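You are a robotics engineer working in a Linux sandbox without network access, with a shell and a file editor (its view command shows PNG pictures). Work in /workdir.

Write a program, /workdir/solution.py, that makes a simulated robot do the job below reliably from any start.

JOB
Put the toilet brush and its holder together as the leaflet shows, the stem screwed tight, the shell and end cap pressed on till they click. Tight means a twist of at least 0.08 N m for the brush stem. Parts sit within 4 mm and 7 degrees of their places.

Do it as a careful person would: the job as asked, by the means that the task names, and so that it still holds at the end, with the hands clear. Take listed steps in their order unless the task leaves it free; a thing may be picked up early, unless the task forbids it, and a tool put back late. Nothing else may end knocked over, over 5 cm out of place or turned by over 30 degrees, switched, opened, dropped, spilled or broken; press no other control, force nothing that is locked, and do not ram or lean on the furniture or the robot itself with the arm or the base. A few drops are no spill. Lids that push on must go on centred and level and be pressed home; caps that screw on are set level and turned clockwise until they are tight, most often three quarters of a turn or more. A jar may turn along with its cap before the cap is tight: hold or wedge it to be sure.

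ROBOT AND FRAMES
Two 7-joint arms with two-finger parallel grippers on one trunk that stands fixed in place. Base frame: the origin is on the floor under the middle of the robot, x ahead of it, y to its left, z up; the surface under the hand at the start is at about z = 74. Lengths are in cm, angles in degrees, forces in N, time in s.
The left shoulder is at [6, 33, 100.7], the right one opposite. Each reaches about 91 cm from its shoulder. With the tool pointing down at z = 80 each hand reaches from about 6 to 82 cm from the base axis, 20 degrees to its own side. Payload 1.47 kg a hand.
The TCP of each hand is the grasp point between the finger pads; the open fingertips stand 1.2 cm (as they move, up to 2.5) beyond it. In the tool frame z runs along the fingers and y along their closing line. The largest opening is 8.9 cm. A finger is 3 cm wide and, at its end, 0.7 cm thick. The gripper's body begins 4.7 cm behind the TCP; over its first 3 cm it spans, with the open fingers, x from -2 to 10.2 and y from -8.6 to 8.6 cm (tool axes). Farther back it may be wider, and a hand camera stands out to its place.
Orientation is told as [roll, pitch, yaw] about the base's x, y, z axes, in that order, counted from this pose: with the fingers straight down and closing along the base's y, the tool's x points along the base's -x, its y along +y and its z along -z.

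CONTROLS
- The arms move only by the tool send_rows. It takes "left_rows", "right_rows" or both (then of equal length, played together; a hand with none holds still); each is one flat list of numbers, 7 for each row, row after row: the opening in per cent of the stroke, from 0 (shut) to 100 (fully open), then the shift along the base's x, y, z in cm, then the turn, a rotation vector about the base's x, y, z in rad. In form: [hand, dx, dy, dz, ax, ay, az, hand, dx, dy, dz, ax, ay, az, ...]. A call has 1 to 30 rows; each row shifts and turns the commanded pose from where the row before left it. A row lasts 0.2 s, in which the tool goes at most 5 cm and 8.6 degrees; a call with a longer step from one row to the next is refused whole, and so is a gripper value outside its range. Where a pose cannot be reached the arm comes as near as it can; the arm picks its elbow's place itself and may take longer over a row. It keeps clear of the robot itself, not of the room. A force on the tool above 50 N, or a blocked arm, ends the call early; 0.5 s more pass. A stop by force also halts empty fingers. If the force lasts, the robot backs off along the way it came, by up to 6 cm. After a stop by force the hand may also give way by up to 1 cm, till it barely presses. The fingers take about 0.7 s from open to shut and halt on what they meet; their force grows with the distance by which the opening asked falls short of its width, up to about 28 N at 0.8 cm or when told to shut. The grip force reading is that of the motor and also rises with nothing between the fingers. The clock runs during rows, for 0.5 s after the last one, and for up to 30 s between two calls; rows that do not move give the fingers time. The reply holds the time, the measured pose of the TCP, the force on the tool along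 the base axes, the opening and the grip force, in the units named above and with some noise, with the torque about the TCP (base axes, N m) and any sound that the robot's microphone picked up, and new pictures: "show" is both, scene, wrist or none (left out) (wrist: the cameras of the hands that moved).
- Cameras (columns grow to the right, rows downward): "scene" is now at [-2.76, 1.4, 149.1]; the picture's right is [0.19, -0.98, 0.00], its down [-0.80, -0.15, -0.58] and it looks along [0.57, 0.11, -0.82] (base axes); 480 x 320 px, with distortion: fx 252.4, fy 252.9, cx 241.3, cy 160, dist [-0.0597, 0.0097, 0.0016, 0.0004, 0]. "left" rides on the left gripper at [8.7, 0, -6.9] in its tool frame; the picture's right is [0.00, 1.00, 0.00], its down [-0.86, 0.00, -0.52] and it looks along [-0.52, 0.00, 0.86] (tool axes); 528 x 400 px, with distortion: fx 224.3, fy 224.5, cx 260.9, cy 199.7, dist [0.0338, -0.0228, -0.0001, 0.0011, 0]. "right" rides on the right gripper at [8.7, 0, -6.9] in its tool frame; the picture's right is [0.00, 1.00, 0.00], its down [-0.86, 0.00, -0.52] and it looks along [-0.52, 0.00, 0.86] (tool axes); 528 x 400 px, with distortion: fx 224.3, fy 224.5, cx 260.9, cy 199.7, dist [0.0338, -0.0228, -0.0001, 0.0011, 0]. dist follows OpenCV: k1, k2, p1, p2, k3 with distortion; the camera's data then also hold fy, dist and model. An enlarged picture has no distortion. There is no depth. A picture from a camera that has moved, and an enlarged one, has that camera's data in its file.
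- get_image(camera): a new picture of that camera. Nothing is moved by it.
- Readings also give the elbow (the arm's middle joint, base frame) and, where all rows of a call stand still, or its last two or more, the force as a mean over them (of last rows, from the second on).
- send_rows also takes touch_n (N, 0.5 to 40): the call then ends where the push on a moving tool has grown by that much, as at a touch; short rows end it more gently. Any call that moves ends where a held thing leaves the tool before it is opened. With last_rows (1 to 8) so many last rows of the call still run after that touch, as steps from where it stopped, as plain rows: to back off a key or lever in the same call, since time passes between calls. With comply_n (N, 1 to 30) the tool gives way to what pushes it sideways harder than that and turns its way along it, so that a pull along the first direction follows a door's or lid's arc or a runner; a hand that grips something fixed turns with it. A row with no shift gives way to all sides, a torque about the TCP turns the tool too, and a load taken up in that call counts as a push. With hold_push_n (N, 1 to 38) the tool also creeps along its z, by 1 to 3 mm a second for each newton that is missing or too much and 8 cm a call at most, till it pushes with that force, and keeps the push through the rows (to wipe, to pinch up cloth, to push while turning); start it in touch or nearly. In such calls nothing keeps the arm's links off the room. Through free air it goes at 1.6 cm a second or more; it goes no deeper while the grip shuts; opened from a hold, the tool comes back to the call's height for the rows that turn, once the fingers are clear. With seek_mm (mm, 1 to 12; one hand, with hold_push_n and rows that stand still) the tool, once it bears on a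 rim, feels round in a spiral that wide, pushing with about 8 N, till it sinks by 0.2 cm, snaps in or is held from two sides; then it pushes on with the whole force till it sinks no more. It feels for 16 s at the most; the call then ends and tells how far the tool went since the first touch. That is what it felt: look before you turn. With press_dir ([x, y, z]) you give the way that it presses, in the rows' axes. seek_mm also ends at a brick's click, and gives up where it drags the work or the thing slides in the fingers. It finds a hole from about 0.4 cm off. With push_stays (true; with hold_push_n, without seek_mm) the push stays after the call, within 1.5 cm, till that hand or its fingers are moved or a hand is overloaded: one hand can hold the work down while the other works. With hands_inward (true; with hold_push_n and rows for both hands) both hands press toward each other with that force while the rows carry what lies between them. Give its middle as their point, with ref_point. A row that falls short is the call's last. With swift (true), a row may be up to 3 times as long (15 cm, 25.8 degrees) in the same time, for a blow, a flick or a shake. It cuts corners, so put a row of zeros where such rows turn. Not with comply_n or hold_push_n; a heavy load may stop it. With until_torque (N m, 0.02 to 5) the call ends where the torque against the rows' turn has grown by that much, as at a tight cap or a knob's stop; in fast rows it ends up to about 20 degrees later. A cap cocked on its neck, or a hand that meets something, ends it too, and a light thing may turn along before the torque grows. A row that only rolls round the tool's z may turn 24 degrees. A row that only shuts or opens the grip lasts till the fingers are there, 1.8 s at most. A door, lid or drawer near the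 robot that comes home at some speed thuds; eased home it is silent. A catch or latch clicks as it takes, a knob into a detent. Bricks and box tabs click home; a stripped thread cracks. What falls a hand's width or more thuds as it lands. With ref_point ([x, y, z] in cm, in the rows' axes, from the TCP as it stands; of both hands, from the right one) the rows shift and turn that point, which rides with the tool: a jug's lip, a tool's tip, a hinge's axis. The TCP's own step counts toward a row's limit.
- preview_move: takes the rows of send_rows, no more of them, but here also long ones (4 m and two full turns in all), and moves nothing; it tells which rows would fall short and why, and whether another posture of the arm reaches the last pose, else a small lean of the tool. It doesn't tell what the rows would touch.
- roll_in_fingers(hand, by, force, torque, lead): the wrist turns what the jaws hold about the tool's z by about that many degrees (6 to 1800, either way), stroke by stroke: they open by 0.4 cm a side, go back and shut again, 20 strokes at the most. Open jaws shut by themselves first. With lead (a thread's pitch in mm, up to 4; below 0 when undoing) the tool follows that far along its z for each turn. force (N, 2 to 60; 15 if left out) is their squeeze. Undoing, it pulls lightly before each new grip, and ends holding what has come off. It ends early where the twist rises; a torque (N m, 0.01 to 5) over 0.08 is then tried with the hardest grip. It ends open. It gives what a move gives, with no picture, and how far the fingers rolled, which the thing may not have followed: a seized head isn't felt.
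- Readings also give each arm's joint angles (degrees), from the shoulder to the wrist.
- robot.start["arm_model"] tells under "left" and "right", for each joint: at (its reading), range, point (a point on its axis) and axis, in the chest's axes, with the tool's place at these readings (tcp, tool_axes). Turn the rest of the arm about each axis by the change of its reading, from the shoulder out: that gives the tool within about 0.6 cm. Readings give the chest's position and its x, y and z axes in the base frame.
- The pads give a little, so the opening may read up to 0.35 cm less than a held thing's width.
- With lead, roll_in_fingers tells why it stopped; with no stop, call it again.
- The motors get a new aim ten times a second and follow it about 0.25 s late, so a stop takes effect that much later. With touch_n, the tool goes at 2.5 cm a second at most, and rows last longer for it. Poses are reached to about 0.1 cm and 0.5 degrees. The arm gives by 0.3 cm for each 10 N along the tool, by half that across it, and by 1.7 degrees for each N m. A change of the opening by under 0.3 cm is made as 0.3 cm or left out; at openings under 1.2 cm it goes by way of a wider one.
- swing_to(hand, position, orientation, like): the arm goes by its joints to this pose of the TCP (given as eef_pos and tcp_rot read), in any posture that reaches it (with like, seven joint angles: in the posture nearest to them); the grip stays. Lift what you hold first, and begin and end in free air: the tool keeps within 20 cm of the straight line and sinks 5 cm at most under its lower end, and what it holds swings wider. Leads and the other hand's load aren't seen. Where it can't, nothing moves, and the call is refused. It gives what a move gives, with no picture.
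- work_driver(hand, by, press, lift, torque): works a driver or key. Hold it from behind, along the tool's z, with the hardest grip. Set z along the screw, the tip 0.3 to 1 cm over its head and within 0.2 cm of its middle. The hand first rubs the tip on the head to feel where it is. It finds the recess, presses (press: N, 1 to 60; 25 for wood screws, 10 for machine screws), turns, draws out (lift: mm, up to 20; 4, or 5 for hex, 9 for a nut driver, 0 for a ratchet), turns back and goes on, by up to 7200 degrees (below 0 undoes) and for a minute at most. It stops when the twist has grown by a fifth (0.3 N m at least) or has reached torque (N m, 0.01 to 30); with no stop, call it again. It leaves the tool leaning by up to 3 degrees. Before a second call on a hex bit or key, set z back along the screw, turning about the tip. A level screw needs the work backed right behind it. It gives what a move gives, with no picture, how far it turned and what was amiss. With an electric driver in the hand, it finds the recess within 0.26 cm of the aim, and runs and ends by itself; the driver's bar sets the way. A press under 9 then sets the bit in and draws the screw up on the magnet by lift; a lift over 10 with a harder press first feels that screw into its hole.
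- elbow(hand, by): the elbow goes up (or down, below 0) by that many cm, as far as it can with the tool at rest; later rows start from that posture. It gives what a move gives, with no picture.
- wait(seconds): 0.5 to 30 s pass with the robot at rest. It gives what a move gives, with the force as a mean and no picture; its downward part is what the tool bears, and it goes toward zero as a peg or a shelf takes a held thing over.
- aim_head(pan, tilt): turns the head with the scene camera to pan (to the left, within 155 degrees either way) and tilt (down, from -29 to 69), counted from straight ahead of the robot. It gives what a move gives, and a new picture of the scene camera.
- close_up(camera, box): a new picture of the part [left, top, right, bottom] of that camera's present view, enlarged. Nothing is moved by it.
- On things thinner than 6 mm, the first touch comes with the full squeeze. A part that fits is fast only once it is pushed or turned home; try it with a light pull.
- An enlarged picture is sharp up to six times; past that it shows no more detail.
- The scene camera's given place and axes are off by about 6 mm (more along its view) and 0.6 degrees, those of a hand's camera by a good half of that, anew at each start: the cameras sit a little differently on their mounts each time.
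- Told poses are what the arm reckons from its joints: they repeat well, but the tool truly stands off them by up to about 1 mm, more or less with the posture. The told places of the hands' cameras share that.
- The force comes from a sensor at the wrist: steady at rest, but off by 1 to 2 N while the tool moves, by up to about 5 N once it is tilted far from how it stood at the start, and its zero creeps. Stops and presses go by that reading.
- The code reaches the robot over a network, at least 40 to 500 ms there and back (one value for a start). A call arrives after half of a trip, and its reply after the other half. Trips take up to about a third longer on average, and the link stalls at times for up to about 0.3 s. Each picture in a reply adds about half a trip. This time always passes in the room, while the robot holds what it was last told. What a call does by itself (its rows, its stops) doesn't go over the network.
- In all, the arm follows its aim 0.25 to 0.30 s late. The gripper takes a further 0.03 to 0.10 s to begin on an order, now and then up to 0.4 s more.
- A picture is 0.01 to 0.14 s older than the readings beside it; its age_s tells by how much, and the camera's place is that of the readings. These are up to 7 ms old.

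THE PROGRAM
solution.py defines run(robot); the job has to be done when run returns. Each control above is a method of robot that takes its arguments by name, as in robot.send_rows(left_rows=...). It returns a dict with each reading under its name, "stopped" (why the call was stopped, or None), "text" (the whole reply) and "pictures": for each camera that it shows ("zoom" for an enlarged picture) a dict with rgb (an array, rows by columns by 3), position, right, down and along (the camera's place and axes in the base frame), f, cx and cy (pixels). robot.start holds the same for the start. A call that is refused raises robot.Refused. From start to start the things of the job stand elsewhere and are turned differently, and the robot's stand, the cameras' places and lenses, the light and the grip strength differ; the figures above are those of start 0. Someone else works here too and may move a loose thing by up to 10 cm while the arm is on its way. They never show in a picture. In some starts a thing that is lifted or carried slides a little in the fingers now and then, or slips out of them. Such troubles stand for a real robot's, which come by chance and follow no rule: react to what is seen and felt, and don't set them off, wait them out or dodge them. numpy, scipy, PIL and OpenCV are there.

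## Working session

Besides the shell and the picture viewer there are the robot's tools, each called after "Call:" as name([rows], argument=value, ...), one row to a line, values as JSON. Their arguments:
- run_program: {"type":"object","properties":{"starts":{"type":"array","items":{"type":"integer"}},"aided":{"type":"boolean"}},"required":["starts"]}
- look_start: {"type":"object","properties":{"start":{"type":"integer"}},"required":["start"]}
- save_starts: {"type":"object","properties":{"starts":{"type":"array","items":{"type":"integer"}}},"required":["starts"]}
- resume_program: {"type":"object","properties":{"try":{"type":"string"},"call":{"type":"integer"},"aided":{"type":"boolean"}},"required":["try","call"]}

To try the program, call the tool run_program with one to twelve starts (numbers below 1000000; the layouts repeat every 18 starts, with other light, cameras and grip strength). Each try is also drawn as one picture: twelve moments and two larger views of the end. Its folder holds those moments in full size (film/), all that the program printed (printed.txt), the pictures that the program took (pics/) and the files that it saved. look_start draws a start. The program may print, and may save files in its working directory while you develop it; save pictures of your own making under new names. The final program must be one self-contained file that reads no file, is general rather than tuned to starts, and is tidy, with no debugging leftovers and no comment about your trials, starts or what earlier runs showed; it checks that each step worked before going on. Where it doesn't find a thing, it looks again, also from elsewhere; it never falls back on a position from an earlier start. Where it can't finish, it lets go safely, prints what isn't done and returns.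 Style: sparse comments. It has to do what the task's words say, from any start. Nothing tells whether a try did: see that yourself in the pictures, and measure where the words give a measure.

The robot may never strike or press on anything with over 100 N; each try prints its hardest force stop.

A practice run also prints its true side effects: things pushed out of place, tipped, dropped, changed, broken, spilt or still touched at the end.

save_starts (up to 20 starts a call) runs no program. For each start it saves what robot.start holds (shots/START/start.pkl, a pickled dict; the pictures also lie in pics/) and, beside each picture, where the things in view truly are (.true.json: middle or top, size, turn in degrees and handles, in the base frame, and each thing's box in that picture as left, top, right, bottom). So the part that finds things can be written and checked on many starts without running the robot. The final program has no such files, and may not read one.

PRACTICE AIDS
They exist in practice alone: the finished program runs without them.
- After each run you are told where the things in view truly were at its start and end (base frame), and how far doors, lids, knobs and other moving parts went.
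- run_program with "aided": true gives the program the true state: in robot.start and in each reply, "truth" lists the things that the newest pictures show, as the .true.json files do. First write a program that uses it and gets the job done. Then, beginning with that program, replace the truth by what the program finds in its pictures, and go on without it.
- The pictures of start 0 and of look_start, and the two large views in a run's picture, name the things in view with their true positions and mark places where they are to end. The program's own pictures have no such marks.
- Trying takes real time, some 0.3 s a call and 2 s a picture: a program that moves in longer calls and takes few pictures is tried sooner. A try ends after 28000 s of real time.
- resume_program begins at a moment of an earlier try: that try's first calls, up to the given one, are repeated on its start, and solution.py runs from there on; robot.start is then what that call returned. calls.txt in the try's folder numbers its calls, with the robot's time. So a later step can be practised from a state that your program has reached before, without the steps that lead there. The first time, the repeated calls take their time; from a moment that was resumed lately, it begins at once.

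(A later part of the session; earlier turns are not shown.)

Call:
run_program(starts=[1076,1077,1078,1079,1080,1081,1082,1083,1084,1085], aided=false)

```text
start 1076: the program ran to its end; ended at 711 s after 442 calls; force stops 0; side effects: none; picture: runs/057_start1076/film.png
truly, at the start (base frame, cm): holder foot middle [52.6, 6.6, 74.9], turned 97.0 degrees; drip cup middle [48.3, 44.8, 79.6], turned 48.0 degrees; brush head middle [40.1, -32.5, 81.0], turned -51.0 degrees; splash guard middle [59.9, 40.1, 76.0], turned 84.0 degrees; handle grip middle [48.9, -24.3, 79.0], turned -80.0 degrees; holder shell middle [48.4, 21.7, 76.9], turned 123.0 degrees; brush stem middle [56.0, -23.4, 83.0], turned -100.0 degrees; end cap middle [66.9, -17.5, 75.0], turned 70.0 degrees; cistern block box middle [61.0, -38.5, 78.1], turned -86.0 degrees; brush parts board middle [47.1, -16.3, 75.6], turned -100.0 degrees; cistern block box middle [70.0, -38.0, 78.1], turned -96.0 degrees; yellow display tray left front ear middle [56.1, -53.9, 74.1], turned to 0.0 degrees (shut 90.0, open 0.0); yellow display tray left inner wall middle [65.5, -48.1, 74.1], turned to 0.0 degrees (shut 90.0, open 0.0); brush leaflet middle [77.1, 15.6, 87.3], turned -90.0 degrees; yellow display tray left wall top middle [65.5, -51.0, 74.1], turned to 0.0 degrees (shut 90.0, open 0.0); yellow display tray left outer wall middle [65.5, -54.0, 74.1], turned to 0.0 degrees (shut 90.0, open 0.0)
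truly, at the end (base frame, cm): holder foot middle [52.6, 6.6, 74.9], turned 97.0 degrees; drip cup middle [52.6, 6.5, 81.7], turned -85.0 degrees; brush head middle [52.6, 6.4, 84.2], turned -85.0 degrees; splash guard middle [52.6, 6.4, 87.0], turned 96.0 degrees; handle grip middle [52.6, 6.4, 101.3], turned -87.0 degrees; holder shell middle [52.6, 6.6, 80.1], turned 97.0 degrees; brush stem middle [52.6, 6.4, 98.3], turned -80.0 degrees; end cap middle [52.6, 6.4, 106.6], turned 45.0 degrees; cistern block box middle [61.0, -38.5, 78.1], turned -86.0 degrees; brush parts board middle [47.1, -16.3, 75.6], turned -100.0 degrees; bleach ticket middle [53.6, 72.2, 77.1], turned -90.0 degrees; holder parts board middle [45.6, 41.9, 74.5], turned -93.0 degrees
truly, parts that move: yellow display tray left front ear turns from 90 (shut) to 0 (open) degrees: 0 at the start, 0 to 0 on the way, 0 at the end; yellow display tray left inner wall turns from 90 (shut) to 0 (open) degrees: 0 at the start, 0 to 0 on the way, 0 at the end; yellow display tray left wall top turns from 90 (shut) to 0 (open) degrees: 0 at the start, 0 to 0 on the way, 0 at the end; yellow display tray left outer wall turns from 90 (shut) to 0 (open) degrees: 0 at the start, 0 to 0 on the way, 0 at the end; yellow display tray front wall turns from 90 (shut) to 0 (open) degrees: 0 at the start, 0 to 0 on the way, 0 at the end; yellow display tray left back ear turns from 90 (shut) to 0 (open) degrees: 0 at the start, 0 to 0 on the way, 0 at the end
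The brush and its holder are put together.

start 1077: the program ran to its end; ended at 735 s after 429 calls; force stops 0; side effects: none; picture: runs/057_start1077/film.png
truly, at the start (base frame, cm): holder foot middle [53.9, 23.2, 74.9], turned -26.0 degrees; drip cup middle [52.0, 50.7, 79.6], turned -41.0 degrees; brush head middle [78.3, -4.0, 80.9], turned 86.0 degrees; splash guard middle [48.3, 36.1, 75.2], turned -2.0 degrees; handle grip middle [38.5, -7.1, 79.0], turned -24.0 degrees; holder shell middle [69.1, 57.1, 77.1], turned -173.0 degrees; brush stem middle [58.7, -12.6, 83.0], turned -97.0 degrees; end cap middle [62.7, 10.1, 75.0], turned 77.0 degrees; brush parts board middle [49.4, -5.9, 75.6], turned -97.0 degrees; cistern block box middle [66.0, -28.5, 78.1], turned -86.0 degrees; cistern block box middle [75.0, -28.0, 78.1], turned -96.0 degrees; holder parts board middle [49.9, 52.7, 74.5], turned -95.0 degrees; yellow display tray left front ear middle [61.1, -43.9, 74.1], turned to 0.0 degrees (shut 90.0, open 0.0)
truly, at the end (base frame, cm): holder foot middle [54.0, 23.3, 74.9], turned -26.0 degrees; drip cup middle [54.0, 23.3, 81.7], turned -28.0 degrees; brush head middle [54.1, 23.2, 84.2], turned -27.0 degrees; splash guard middle [54.0, 23.3, 87.0], turned -27.0 degrees; handle grip middle [54.1, 23.2, 101.3], turned 42.0 degrees; holder shell middle [54.0, 23.3, 80.1], turned -26.0 degrees; brush stem middle [54.1, 23.2, 98.3], turned 36.0 degrees; end cap middle [54.1, 23.2, 106.6], turned 171.0 degrees; holder parts board middle [49.9, 52.7, 74.5], turned -95.0 degrees; cistern block box middle [66.0, -28.5, 78.1], turned -86.0 degrees; yellow display tray left front ear middle [61.1, -43.9, 74.1], turned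 to 0.0 degrees (shut 90.0, open 0.0)
truly, parts that move: yellow display tray left front ear turns from 90 (shut) to 0 (open) degrees: 0 at the start, 0 to 0 on the way, 0 at the end; yellow display tray left inner wall turns from 90 (shut) to 0 (open) degrees: 0 at the start, 0 to 0 on the way, 0 at the end; yellow display tray left wall top turns from 90 (shut) to 0 (open) degrees: 0 at the start, 0 to 0 on the way, 0 at the end; yellow display tray left outer wall turns from 90 (shut) to 0 (open) degrees: 0 at the start, 0 to 0 on the way, 0 at the end; yellow display tray left back ear turns from 90 (shut) to 0 (open) degrees: 0 at the start, 0 to 0 on the way, 0 at the end; yellow display tray front wall turns from 90 (shut) to 0 (open) degrees: 0 at the start, 0 to 0 on the way, 0 at the end
The brush and its holder are put together.

start 1078: the program ran to its end; ended at 826 s after 576 calls; force stops 0; side effects: none; picture: runs/057_start1078/film.png
truly, at the start (base frame, cm): holder foot middle [47.6, 12.7, 74.9], turned -162.0 degrees; drip cup middle [43.4, 43.0, 79.6], turned 138.0 degrees; brush head middle [26.4, 2.5, 80.9], turned 157.0 degrees; splash guard middle [36.7, 27.1, 75.2], turned -41.0 degrees; handle grip middle [35.9, 12.7, 78.2], turned 22.0 degrees; holder shell middle [62.5, 48.0, 77.3], turned 49.0 degrees; brush stem middle [50.5, -21.4, 83.0], turned -92.0 degrees; end cap middle [42.0, -2.9, 75.0], turned -77.0 degrees; brush parts board middle [40.6, -15.6, 75.6], turned -92.0 degrees; brush leaflet middle [70.4, 11.5, 87.3], turned -89.0 degrees; holder parts board middle [43.5, 46.3, 74.5], turned -91.0 degrees; cistern block box middle [56.0, -33.5, 78.1], turned -86.0 degrees
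truly, at the end (base frame, cm): holder foot middle [47.3, 12.5, 74.9], turned -158.0 degrees; drip cup middle [47.3, 12.5, 81.7], turned -160.0 degrees; brush head middle [47.4, 12.5, 84.2], turned -159.0 degrees; splash guard middle [47.4, 12.5, 87.0], turned -161.0 degrees; handle grip middle [47.4, 12.5, 101.3], turned 66.0 degrees; holder shell middle [47.3, 12.5, 80.1], turned -158.0 degrees; brush stem middle [47.4, 12.5, 98.3], turned -52.0 degrees; end cap middle [47.4, 12.5, 106.6], turned -13.0 degrees; cistern block box middle [56.0, -33.5, 78.1], turned -86.0 degrees; yellow display tray left front ear middle [51.1, -48.9, 74.1], turned to 0.0 degrees (shut 90.0, open 0.0); brush parts board middle [40.6, -15.6, 75.6], turned -92.0 degrees; holder parts board middle [43.5, 46.3, 74.5], turned -91.0 degrees; bleach ticket middle [48.6, 77.2, 77.1], turned -90.0 degrees; cistern block box middle [65.0, -33.0, 78.1], turned -96.0 degrees; small toilet cleaner bottle middle [61.5, 70.1, 82.9], turned 78.0 degrees; yellow display tray left inner wall middle [60.5, -43.1, 74.1], turned to 0.0 degrees (shut 90.0, open 0.0)
truly, parts that move: yellow display tray left inner wall turns from 90 (shut) to 0 (open) degrees: 0 at the start, 0 to 0 on the way, 0 at the end; yellow display tray left front ear turns from 90 (shut) to 0 (open) degrees: 0 at the start, 0 to 0 on the way, 0 at the end; yellow display tray left wall top turns from 90 (shut) to 0 (open) degrees: 0 at the start, 0 to 0 on the way, 0 at the end; yellow display tray left outer wall turns from 90 (shut) to 0 (open) degrees: 0 at the start, 0 to 0 on the way, 0 at the end; yellow display tray left back ear turns from 90 (shut) to 0 (open) degrees: 0 at the start, 0 to 0 on the way, 0 at the end
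shell: it is not where it was seen
guard: it slipped out of the fingers
stem: it is not tight yet
The brush and its holder are put together.

start 1079: the program ran to its end; ended at 585 s after 414 calls; force stops 0; side effects: none; picture: runs/057_start1079/film.png
truly, at the start (base frame, cm): holder foot middle [50.3, 8.9, 74.9], turned 172.0 degrees; drip cup middle [48.1, 36.0, 79.6], turned 144.0 degrees; brush head middle [57.1, -0.7, 80.9], turned -72.0 degrees; splash guard middle [35.4, 21.8, 75.2], turned -10.0 degrees; handle grip middle [66.5, -21.1, 78.2], turned 48.0 degrees; holder shell middle [52.3, 23.8, 76.9], turned -7.0 degrees; brush stem middle [51.3, -27.0, 83.0], turned -88.0 degrees; end cap middle [33.0, -2.9, 75.0], turned -2.0 degrees; brush parts board middle [41.0, -21.9, 75.6], turned -88.0 degrees; cistern block box middle [56.0, -38.5, 78.1], turned -86.0 degrees; brush leaflet middle [73.9, 9.2, 87.3], turned -100.0 degrees; cistern block box middle [65.0, -38.0, 78.1], turned -96.0 degrees; holder parts board middle [43.5, 41.0, 74.5], turned -90.0 degrees; yellow display tray left inner wall middle [60.5, -48.1, 74.1], turned to 0.0 degrees (shut 90.0, open 0.0); yellow display tray left front ear middle [51.1, -53.9, 74.1], turned to 0.0 degrees (shut 90.0, open 0.0)
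truly, at the end (base frame, cm): holder foot middle [50.3, 8.8, 74.9], turned 172.0 degrees; drip cup middle [50.3, 8.9, 81.7], turned 171.0 degrees; brush head middle [50.3, 8.8, 84.2], turned -8.0 degrees; splash guard middle [50.3, 8.9, 87.0], turned -9.0 degrees; handle grip middle [50.3, 8.8, 101.3], turned 137.0 degrees; holder shell middle [50.3, 8.8, 80.1], turned -8.0 degrees; brush stem middle [50.3, 8.8, 98.3], turned -38.0 degrees; end cap middle [50.3, 8.8, 106.6], turned 19.0 degrees; cistern block box middle [56.0, -38.5, 78.1], turned -86.0 degrees; brush parts board middle [41.0, -21.9, 75.6], turned -88.0 degrees; bleach ticket middle [48.6, 72.2, 77.1], turned -90.0 degrees; toilet cleaner ticket middle [53.4, 72.2, 77.1], turned -90.0 degrees; small toilet cleaner bottle middle [61.5, 65.1, 82.9], turned 78.0 degrees; cistern block box middle [65.0, -38.0, 78.1], turned -96.0 degrees; yellow display tray left front ear middle [51.1, -53.9, 74.1], turned to 0.0 degrees (shut 90.0, open 0.0); small floor cleaner bottle middle [61.6, 74.0, 82.9], turned -100.0 degrees
truly, parts that move: yellow display tray left inner wall turns from 90 (shut) to 0 (open) degrees: 0 at the start, 0 to 0 on the way, 0 at the end; yellow display tray left front ear turns from 90 (shut) to 0 (open) degrees: 0 at the start, 0 to 0 on the way, 0 at the end; yellow display tray left wall top turns from 90 (shut) to 0 (open) degrees: 0 at the start, 0 to 0 on the way, 0 at the end; yellow display tray left outer wall turns from 90 (shut) to 0 (open) degrees: 0 at the start, 0 to 0 on the way, 0 at the end; yellow display tray left back ear turns from 90 (shut) to 0 (open) degrees: 0 at the start, 0 to 0 on the way, 0 at the end
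The brush and its holder are put together.

start 1080: the program ran to its end; ended at 697 s after 473 calls; force stops 0; side effects: none; picture: runs/057_start1080/film.png
truly, at the start (base frame, cm): holder foot middle [49.0, 13.1, 74.9], turned -173.0 degrees; drip cup middle [44.3, 42.8, 79.6], turned -140.0 degrees; brush head middle [39.4, 2.3, 80.9], turned 11.0 degrees; splash guard middle [36.9, 26.4, 75.2], turned -109.0 degrees; handle grip middle [53.3, 3.2, 78.2], turned 65.0 degrees; holder shell middle [49.8, 28.6, 76.9], turned 97.0 degrees; brush stem middle [55.3, -20.9, 83.0], turned -92.0 degrees; end cap middle [60.0, 0.6, 75.0], turned -93.0 degrees; brush parts board middle [45.4, -15.1, 75.6], turned -92.0 degrees; cistern block box middle [61.0, -33.5, 78.1], turned -86.0 degrees; cistern block box middle [70.0, -33.0, 78.1], turned -96.0 degrees; holder parts board middle [47.2, 46.2, 74.5], turned -94.0 degrees; brush leaflet middle [78.2, 14.3, 87.3], turned -92.0 degrees
truly, at the end (base frame, cm): holder foot middle [49.0, 13.0, 74.9], turned -172.0 degrees; drip cup middle [48.9, 12.9, 81.7], turned -174.0 degrees; brush head middle [49.0, 12.9, 84.2], turned 6.0 degrees; splash guard middle [49.0, 13.0, 87.0], turned -174.0 degrees; handle grip middle [49.0, 12.9, 101.3], turned 148.0 degrees; holder shell middle [49.0, 13.0, 80.1], turned -172.0 degrees; brush stem middle [49.0, 12.9, 98.3], turned 9.0 degrees; end cap middle [49.0, 12.9, 106.6], turned -157.0 degrees; cistern block box middle [61.0, -33.5, 78.1], turned -86.0 degrees; brush parts board middle [45.4, -15.1, 75.6], turned -92.0 degrees; holder parts board middle [47.2, 46.2, 74.5], turned -94.0 degrees; yellow display tray left front ear middle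 [56.1, -48.9, 74.1], turned to 0.0 degrees (shut 90.0, open 0.0); bleach ticket middle [53.6, 77.2, 77.1], turned -90.0 degrees
truly, parts that move: yellow display tray left front ear turns from 90 (shut) to 0 (open) degrees: 0 at the start, 0 to 0 on the way, 0 at the end; yellow display tray left inner wall turns from 90 (shut) to 0 (open) degrees: 0 at the start, 0 to 0 on the way, 0 at the end; yellow display tray left wall top turns from 90 (shut) to 0 (open) degrees: 0 at the start, 0 to 0 on the way, 0 at the end; yellow display tray left outer wall turns from 90 (shut) to 0 (open) degrees: 0 at the start, 0 to 0 on the way, 0 at the end; yellow display tray front wall turns from 90 (shut) to 0 (open) degrees: 0 at the start, 0 to 0 on the way, 0 at the end; yellow display tray left back ear turns from 90 (shut) to 0 (open) degrees: 0 at the start, 0 to 0 on the way, 0 at the end
The brush and its holder are put together.

start 1081: the program ran to its end; ended at 677 s after 497 calls; force stops 0; side effects: none; picture: runs/057_start1081/film.png
truly, at the start (base frame, cm): holder foot middle [48.2, 15.6, 74.9], turned -48.0 degrees; drip cup middle [46.3, 47.2, 79.6], turned -93.0 degrees; brush head middle [31.3, 7.9, 80.9], turned -104.0 degrees; splash guard middle [53.7, 34.0, 75.7], turned 112.0 degrees; handle grip middle [64.7, -10.3, 75.1], turned -97.0 degrees; holder shell middle [40.4, 33.4, 77.3], turned -26.0 degrees; brush stem middle [54.0, -17.0, 83.0], turned -99.0 degrees; end cap middle [39.2, -25.7, 75.0], turned -21.0 degrees; brush parts board middle [45.0, -9.9, 75.6], turned -99.0 degrees; brush leaflet middle [74.6, 20.3, 87.3], turned -87.0 degrees; holder parts board middle [46.3, 47.2, 74.5], turned -93.0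 degrees; cistern block box middle [61.0, -33.5, 78.1], turned -86.0 degrees; cistern block box middle [70.0, -33.0, 78.1], turned -96.0 degrees
truly, at the end (base frame, cm): holder foot middle [48.0, 15.9, 74.9], turned -43.0 degrees; drip cup middle [48.0, 15.9, 81.7], turned 135.0 degrees; brush head middle [48.1, 15.8, 84.2], turned -45.0 degrees; splash guard middle [48.0, 15.9, 87.0], turned 136.0 degrees; handle grip middle [48.1, 15.8, 101.3], turned -18.0 degrees; holder shell middle [48.0, 15.9, 80.1], turned -43.0 degrees; brush stem middle [48.1, 15.8, 98.3], turned 23.0 degrees; end cap middle [48.1, 15.8, 106.6], turned 24.0 degrees; cistern block box middle [61.0, -33.5, 78.1], turned -86.0 degrees; holder parts board middle [46.3, 47.2, 74.5], turned -93.0 degrees; yellow display tray left front ear middle [56.1, -48.9, 74.1], turned to 0.0 degrees (shut 90.0, open 0.0); bleach ticket middle [53.6, 77.2, 77.1], turned -90.0 degrees
truly, parts that move: yellow display tray left front ear turns from 90 (shut) to 0 (open) degrees: 0 at the start, 0 to 0 on the way, 0 at the end; yellow display tray left inner wall turns from 90 (shut) to 0 (open) degrees: 0 at the start, 0 to 0 on the way, 0 at the end; yellow display tray left wall top turns from 90 (shut) to 0 (open) degrees: 0 at the start, 0 to 0 on the way, 0 at the end; yellow display tray left outer wall turns from 90 (shut) to 0 (open) degrees: 0 at the start, 0 to 0 on the way, 0 at the end; yellow display tray left back ear turns from 90 (shut) to 0 (open) degrees: 0 at the start, 0 to 0 on the way, 0 at the end; yellow display tray front wall turns from 90 (shut) to 0 (open) degrees: 0 at the start, 0 to 0 on the way, 0 at the end
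stem: it is not tight yet
The brush and its holder are put together.

start 1082: the program ran to its end; ended at 822 s after 531 calls; force stops 0; side effects: none; picture: runs/057_start1082/film.png
truly, at the start (base frame, cm): holder foot middle [54.2, 15.6, 74.9], turned -145.0 degrees; drip cup middle [47.3, 46.9, 79.6], turned -84.0 degrees; brush head middle [35.0, 7.3, 80.9], turned -76.0 degrees; splash guard middle [53.0, 33.8, 75.6], turned -105.0 degrees; handle grip middle [43.3, 4.4, 78.2], turned 44.0 degrees; holder shell middle [64.7, 50.9, 77.4], turned -129.0 degrees; brush stem middle [55.2, -24.0, 83.0], turned -96.0 degrees; end cap middle [52.6, 4.3, 75.0], turned -129.0 degrees; brush parts board middle [45.8, -17.6, 75.6], turned -96.0 degrees; brush leaflet middle [75.1, 18.9, 87.3], turned -90.0 degrees; holder parts board middle [47.3, 46.9, 74.5], turned -84.0 degrees; cistern block box middle [61.0, -33.5, 78.1], turned -86.0 degrees
truly, at the end (base frame, cm): holder foot middle [53.9, 15.2, 74.9], turned -142.0 degrees; drip cup middle [53.9, 15.1, 81.7], turned -143.0 degrees; brush head middle [54.0, 15.1, 84.2], turned -143.0 degrees; splash guard middle [53.9, 15.1, 87.0], turned -143.0 degrees; handle grip middle [54.0, 15.1, 101.3], turned 73.0 degrees; holder shell middle [53.9, 15.2, 80.1], turned -141.0 degrees; brush stem middle [54.0, 15.1, 98.3], turned -69.0 degrees; end cap middle [54.0, 15.1, 106.6], turned -105.0 degrees; cistern block box middle [61.0, -33.5, 78.1], turned -86.0 degrees; brush parts board middle [45.8, -17.6, 75.6], turned -96.0 degrees; holder parts board middle [47.3, 46.9, 74.5], turned -84.0 degrees; yellow display tray left front ear middle [56.1, -48.9, 74.1], turned to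 0.0 degrees (shut 90.0, open 0.0); bleach ticket middle [53.6, 77.2, 77.1], turned -90.0 degrees
truly, parts that move: yellow display tray left front ear turns from 90 (shut) to 0 (open) degrees: 0 at the start, 0 to 0 on the way, 0 at the end; yellow display tray left inner wall turns from 90 (shut) to 0 (open) degrees: 0 at the start, 0 to 0 on the way, 0 at the end; yellow display tray left wall top turns from 90 (shut) to 0 (open) degrees: 0 at the start, 0 to 0 on the way, 0 at the end; yellow display tray left outer wall turns from 90 (shut) to 0 (open) degrees: 0 at the start, 0 to 0 on the way, 0 at the end; yellow display tray front wall turns from 90 (shut) to 0 (open) degrees: 0 at the start, 0 to 0 on the way, 0 at the end; yellow display tray left back ear turns from 90 (shut) to 0 (open) degrees: 0 at the start, 0 to 0 on the way, 0 at the end
stem: it is not tight yet
cap: the fingers did not get hold of it
The brush and its holder are put together.

start 1083: the program ran to its end; ended at 1017 s after 725 calls; force stops 0; side effects: none; picture: runs/057_start1083/film.png
truly, at the start (base frame, cm): holder foot middle [48.2, 9.6, 74.9], turned 131.0 degrees; drip cup middle [41.9, 39.8, 79.6], turned -84.0 degrees; brush head middle [40.2, -2.7, 80.9], turned -35.0 degrees; splash guard middle [32.2, 22.7, 75.2], turned -3.0 degrees; handle grip middle [28.8, 7.1, 78.2], turned -98.0 degrees; holder shell middle [22.9, 36.6, 77.2], turned -88.0 degrees; brush stem middle [48.9, -27.1, 83.0], turned -87.0 degrees; end cap middle [30.7, -31.4, 75.8], turned -159.0 degrees; cistern block box middle [56.0, -38.5, 78.1], turned -86.0 degrees; cistern block box middle [65.0, -38.0, 78.1], turned -96.0 degrees; brush parts board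 middle [38.6, -22.1, 75.6], turned -87.0 degrees; yellow display tray left inner wall middle [60.5, -48.1, 74.1], turned to 0.0 degrees (shut 90.0, open 0.0); holder parts board middle [41.9, 39.8, 74.5], turned -84.0 degrees; yellow display tray left wall top middle [60.5, -51.0, 74.1], turned to 0.0 degrees (shut 90.0, open 0.0); brush leaflet middle [71.2, 8.9, 87.3], turned -94.0 degrees; yellow display tray left front ear middle [51.1, -53.9, 74.1], turned to 0.0 degrees (shut 90.0, open 0.0)
truly, at the end (base frame, cm): holder foot middle [47.9, 9.3, 74.9], turned 129.0 degrees; drip cup middle [48.0, 9.3, 81.7], turned 127.0 degrees; brush head middle [48.0, 9.2, 84.2], turned -53.0 degrees; splash guard middle [48.1, 9.3, 87.0], turned -53.0 degrees; handle grip middle [48.0, 9.2, 101.3], turned -57.0 degrees; holder shell middle [47.9, 9.3, 80.1], turned 129.0 degrees; brush stem middle [48.0, 9.2, 98.3], turned -64.0 degrees; end cap middle [48.0, 9.2, 106.6], turned -139.0 degrees; cistern block box middle [56.0, -38.5, 78.1], turned -86.0 degrees; brush parts board middle [38.6, -22.1, 75.6], turned -87.0 degrees; bleach ticket middle [48.6, 72.2, 77.1], turned -90.0 degrees; toilet cleaner ticket middle [53.4, 72.2, 77.1], turned -90.0 degrees; small toilet cleaner bottle middle [61.5, 65.1, 82.9], turned 78.0 degrees; cistern block box middle [65.0, -38.0, 78.1], turned -96.0 degrees; yellow display tray left front ear middle [51.1, -53.9, 74.1], turned to 0.0 degrees (shut 90.0, open 0.0); small floor cleaner bottle middle [61.6, 74.0, 82.9], turned -100.0 degrees
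truly, parts that move: yellow display tray left inner wall turns from 90 (shut) to 0 (open) degrees: 0 at the start, 0 to 0 on the way, 0 at the end; yellow display tray left wall top turns from 90 (shut) to 0 (open) degrees: 0 at the start, 0 to 0 on the way, 0 at the end; yellow display tray left front ear turns from 90 (shut) to 0 (open) degrees: 0 at the start, 0 to 0 on the way, 0 at the end; yellow display tray left outer wall turns from 90 (shut) to 0 (open) degrees: 0 at the start, 0 to 0 on the way, 0 at the end; yellow display tray left back ear turns from 90 (shut) to 0 (open) degrees: 0 at the start, 0 to 0 on the way, 0 at the end; yellow display tray front wall turns from 90 (shut) to 0 (open) degrees: 0 at the start, 0 to 0 on the way, 0 at the end
shell: it slipped out of the fingers
head: it is not where it was seen
head: it had to be pushed to a freer spot
head: it had to be pushed to a freer spot
head: it had to be pushed to a freer spot
head: it had to be pushed to a freer spot
head: it did not go in
The brush and its holder are put together.

start 1084: the program ran to its end; ended at 780 s after 476 calls; force stops 0; side effects: none; picture: runs/057_start1084/film.png
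truly, at the start (base frame, cm): holder foot middle [55.6, 22.2, 74.9], turned -150.0 degrees; drip cup middle [47.6, 46.9, 79.6], turned 74.0 degrees; brush head middle [63.5, 4.4, 80.9], turned 140.0 degrees; splash guard middle [37.4, 14.5, 75.2], turned 131.0 degrees; handle grip middle [53.4, -19.9, 79.0], turned -84.0 degrees; holder shell middle [73.1, 55.4, 76.9], turned -99.0 degrees; brush stem middle [57.6, -16.7, 83.0], turned -86.0 degrees; end cap middle [54.7, 32.5, 75.0], turned -55.0 degrees; cistern block box middle [61.0, -28.5, 78.1], turned -86.0 degrees; brush parts board middle [47.2, -11.9, 75.6], turned -86.0 degrees; cistern block box middle [70.0, -28.0, 78.1], turned -96.0 degrees; yellow display tray left front ear middle [56.1, -43.9, 74.1], turned to 0.0 degrees (shut 90.0, open 0.0); yellow display tray left inner wall middle [65.5, -38.1, 74.1], turned to 0.0 degrees (shut 90.0, open 0.0); yellow display tray left wall top middle [65.5, -41.0, 74.1], turned to 0.0 degrees (shut 90.0, open 0.0); yellow display tray left outer wall middle [65.5, -44.0, 74.1], turned to 0.0 degrees (shut 90.0, open 0.0); brush leaflet middle [77.8, 21.0, 87.3], turned -91.0 degrees
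truly, at the end (base frame, cm): holder foot middle [55.6, 22.3, 74.9], turned -150.0 degrees; drip cup middle [55.6, 22.3, 81.7], turned 29.0 degrees; brush head middle [55.7, 22.3, 84.2], turned -150.0 degrees; splash guard middle [55.6, 22.4, 87.0], turned -152.0 degrees; handle grip middle [55.7, 22.3, 101.3], turned -106.0 degrees; holder shell middle [55.6, 22.3, 80.1], turned 31.0 degrees; brush stem middle [55.7, 22.3, 98.3], turned -11.0 degrees; end cap middle [55.7, 22.3, 106.6], turned -148.0 degrees; holder parts board middle [46.0, 51.1, 74.5], turned -76.0 degrees; cistern block box middle [61.0, -28.5, 78.1], turned -86.0 degrees; yellow display tray left front ear middle [56.1, -43.9, 74.1], turned to 0.0 degrees (shut 90.0, open 0.0)
truly, parts that move: yellow display tray left front ear turns from 90 (shut) to 0 (open) degrees: 0 at the start, 0 to 0 on the way, 0 at the end; yellow display tray left inner wall turns from 90 (shut) to 0 (open) degrees: 0 at the start, 0 to 0 on the way, 0 at the end; yellow display tray left wall top turns from 90 (shut) to 0 (open) degrees: 0 at the start, 0 to 0 on the way, 0 at the end; yellow display tray left outer wall turns from 90 (shut) to 0 (open) degrees: 0 at the start, 0 to 0 on the way, 0 at the end; yellow display tray left back ear turns from 90 (shut) to 0 (open) degrees: 0 at the start, 0 to 0 on the way, 0 at the end
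shell: it slipped out of the fingers
The brush and its holder are put together.

start 1085: the program ran to its end; ended at 731 s after 567 calls; force stops 0; side effects: none; picture: runs/057_start1085/film.png
truly, at the start (base frame, cm): holder foot middle [56.7, 25.1, 74.9], turned 66.0 degrees; drip cup middle [58.0, 60.5, 79.6], turned -104.0 degrees; brush head middle [62.8, -10.3, 81.7], turned 39.0 degrees; splash guard middle [69.9, 49.9, 76.0], turned -98.0 degrees; handle grip middle [65.8, 9.3, 78.2], turned 122.0 degrees; holder shell middle [45.7, 45.9, 77.2], turned 93.0 degrees; brush stem middle [68.1, -10.0, 83.0], turned -90.0 degrees; end cap middle [69.5, -5.8, 75.8], turned -32.0 degrees; brush parts board middle [58.1, -4.5, 75.6], turned -90.0 degrees; cistern block box middle [71.0, -23.5, 78.1], turned -86.0 degrees; yellow display tray left front ear middle [66.1, -38.9, 74.1], turned to 0.0 degrees (shut 90.0, open 0.0); cistern block box middle [80.0, -23.0, 78.1], turned -96.0 degrees
truly, at the end (base frame, cm): holder foot middle [56.7, 24.7, 74.9], turned 70.0 degrees; drip cup middle [56.8, 24.7, 81.7], turned -112.0 degrees; brush head middle [56.8, 24.7, 84.2], turned 69.0 degrees; splash guard middle [56.7, 24.6, 87.0], turned -113.0 degrees; handle grip middle [56.8, 24.7, 101.3], turned 168.0 degrees; holder shell middle [56.7, 24.7, 80.1], turned -110.0 degrees; brush stem middle [56.8, 24.7, 98.3], turned -117.0 degrees; end cap middle [56.8, 24.7, 106.6], turned 35.0 degrees
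truly, parts that move: yellow display tray left front ear turns from 90 (shut) to 0 (open) degrees: 0 at the start, 0 to 0 on the way, 0 at the end; yellow display tray left inner wall turns from 90 (shut) to 0 (open) degrees: 0 at the start, 0 to 0 on the way, 0 at the end; yellow display tray left wall top turns from 90 (shut) to 0 (open) degrees: 0 at the start, 0 to 0 on the way, 0 at the end; yellow display tray left outer wall turns from 90 (shut) to 0 (open) degrees: 0 at the start, 0 to 0 on the way, 0 at the end; yellow display tray left back ear turns from 90 (shut) to 0 (open) degrees: 0 at the start, 0 to 0 on the way, 0 at the end; yellow display tray front wall turns from 90 (shut) to 0 (open) degrees: 0 at the start, 0 to 0 on the way, 0 at the end
stem: it is not as it was
stem: it is not tight yet
The brush and its holder are put together.
```

View /workdir/runs/057_start1083/film.png

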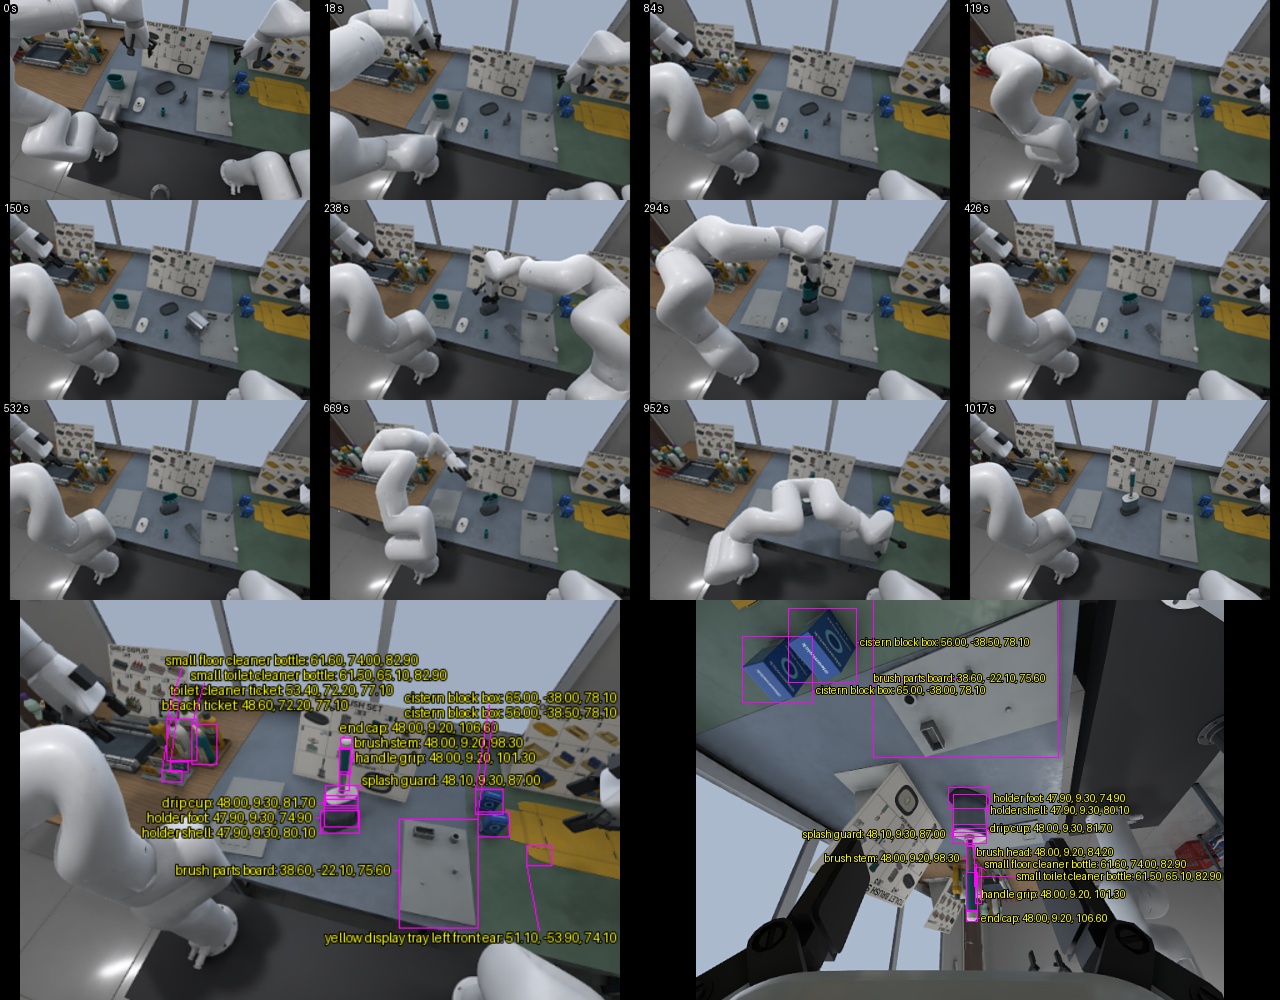

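```bash
cd /workdir; cmp solution.py runs/057_start1083/solution.py && echo same && cp solution.py dev/final_057.py
```

```text
same
```

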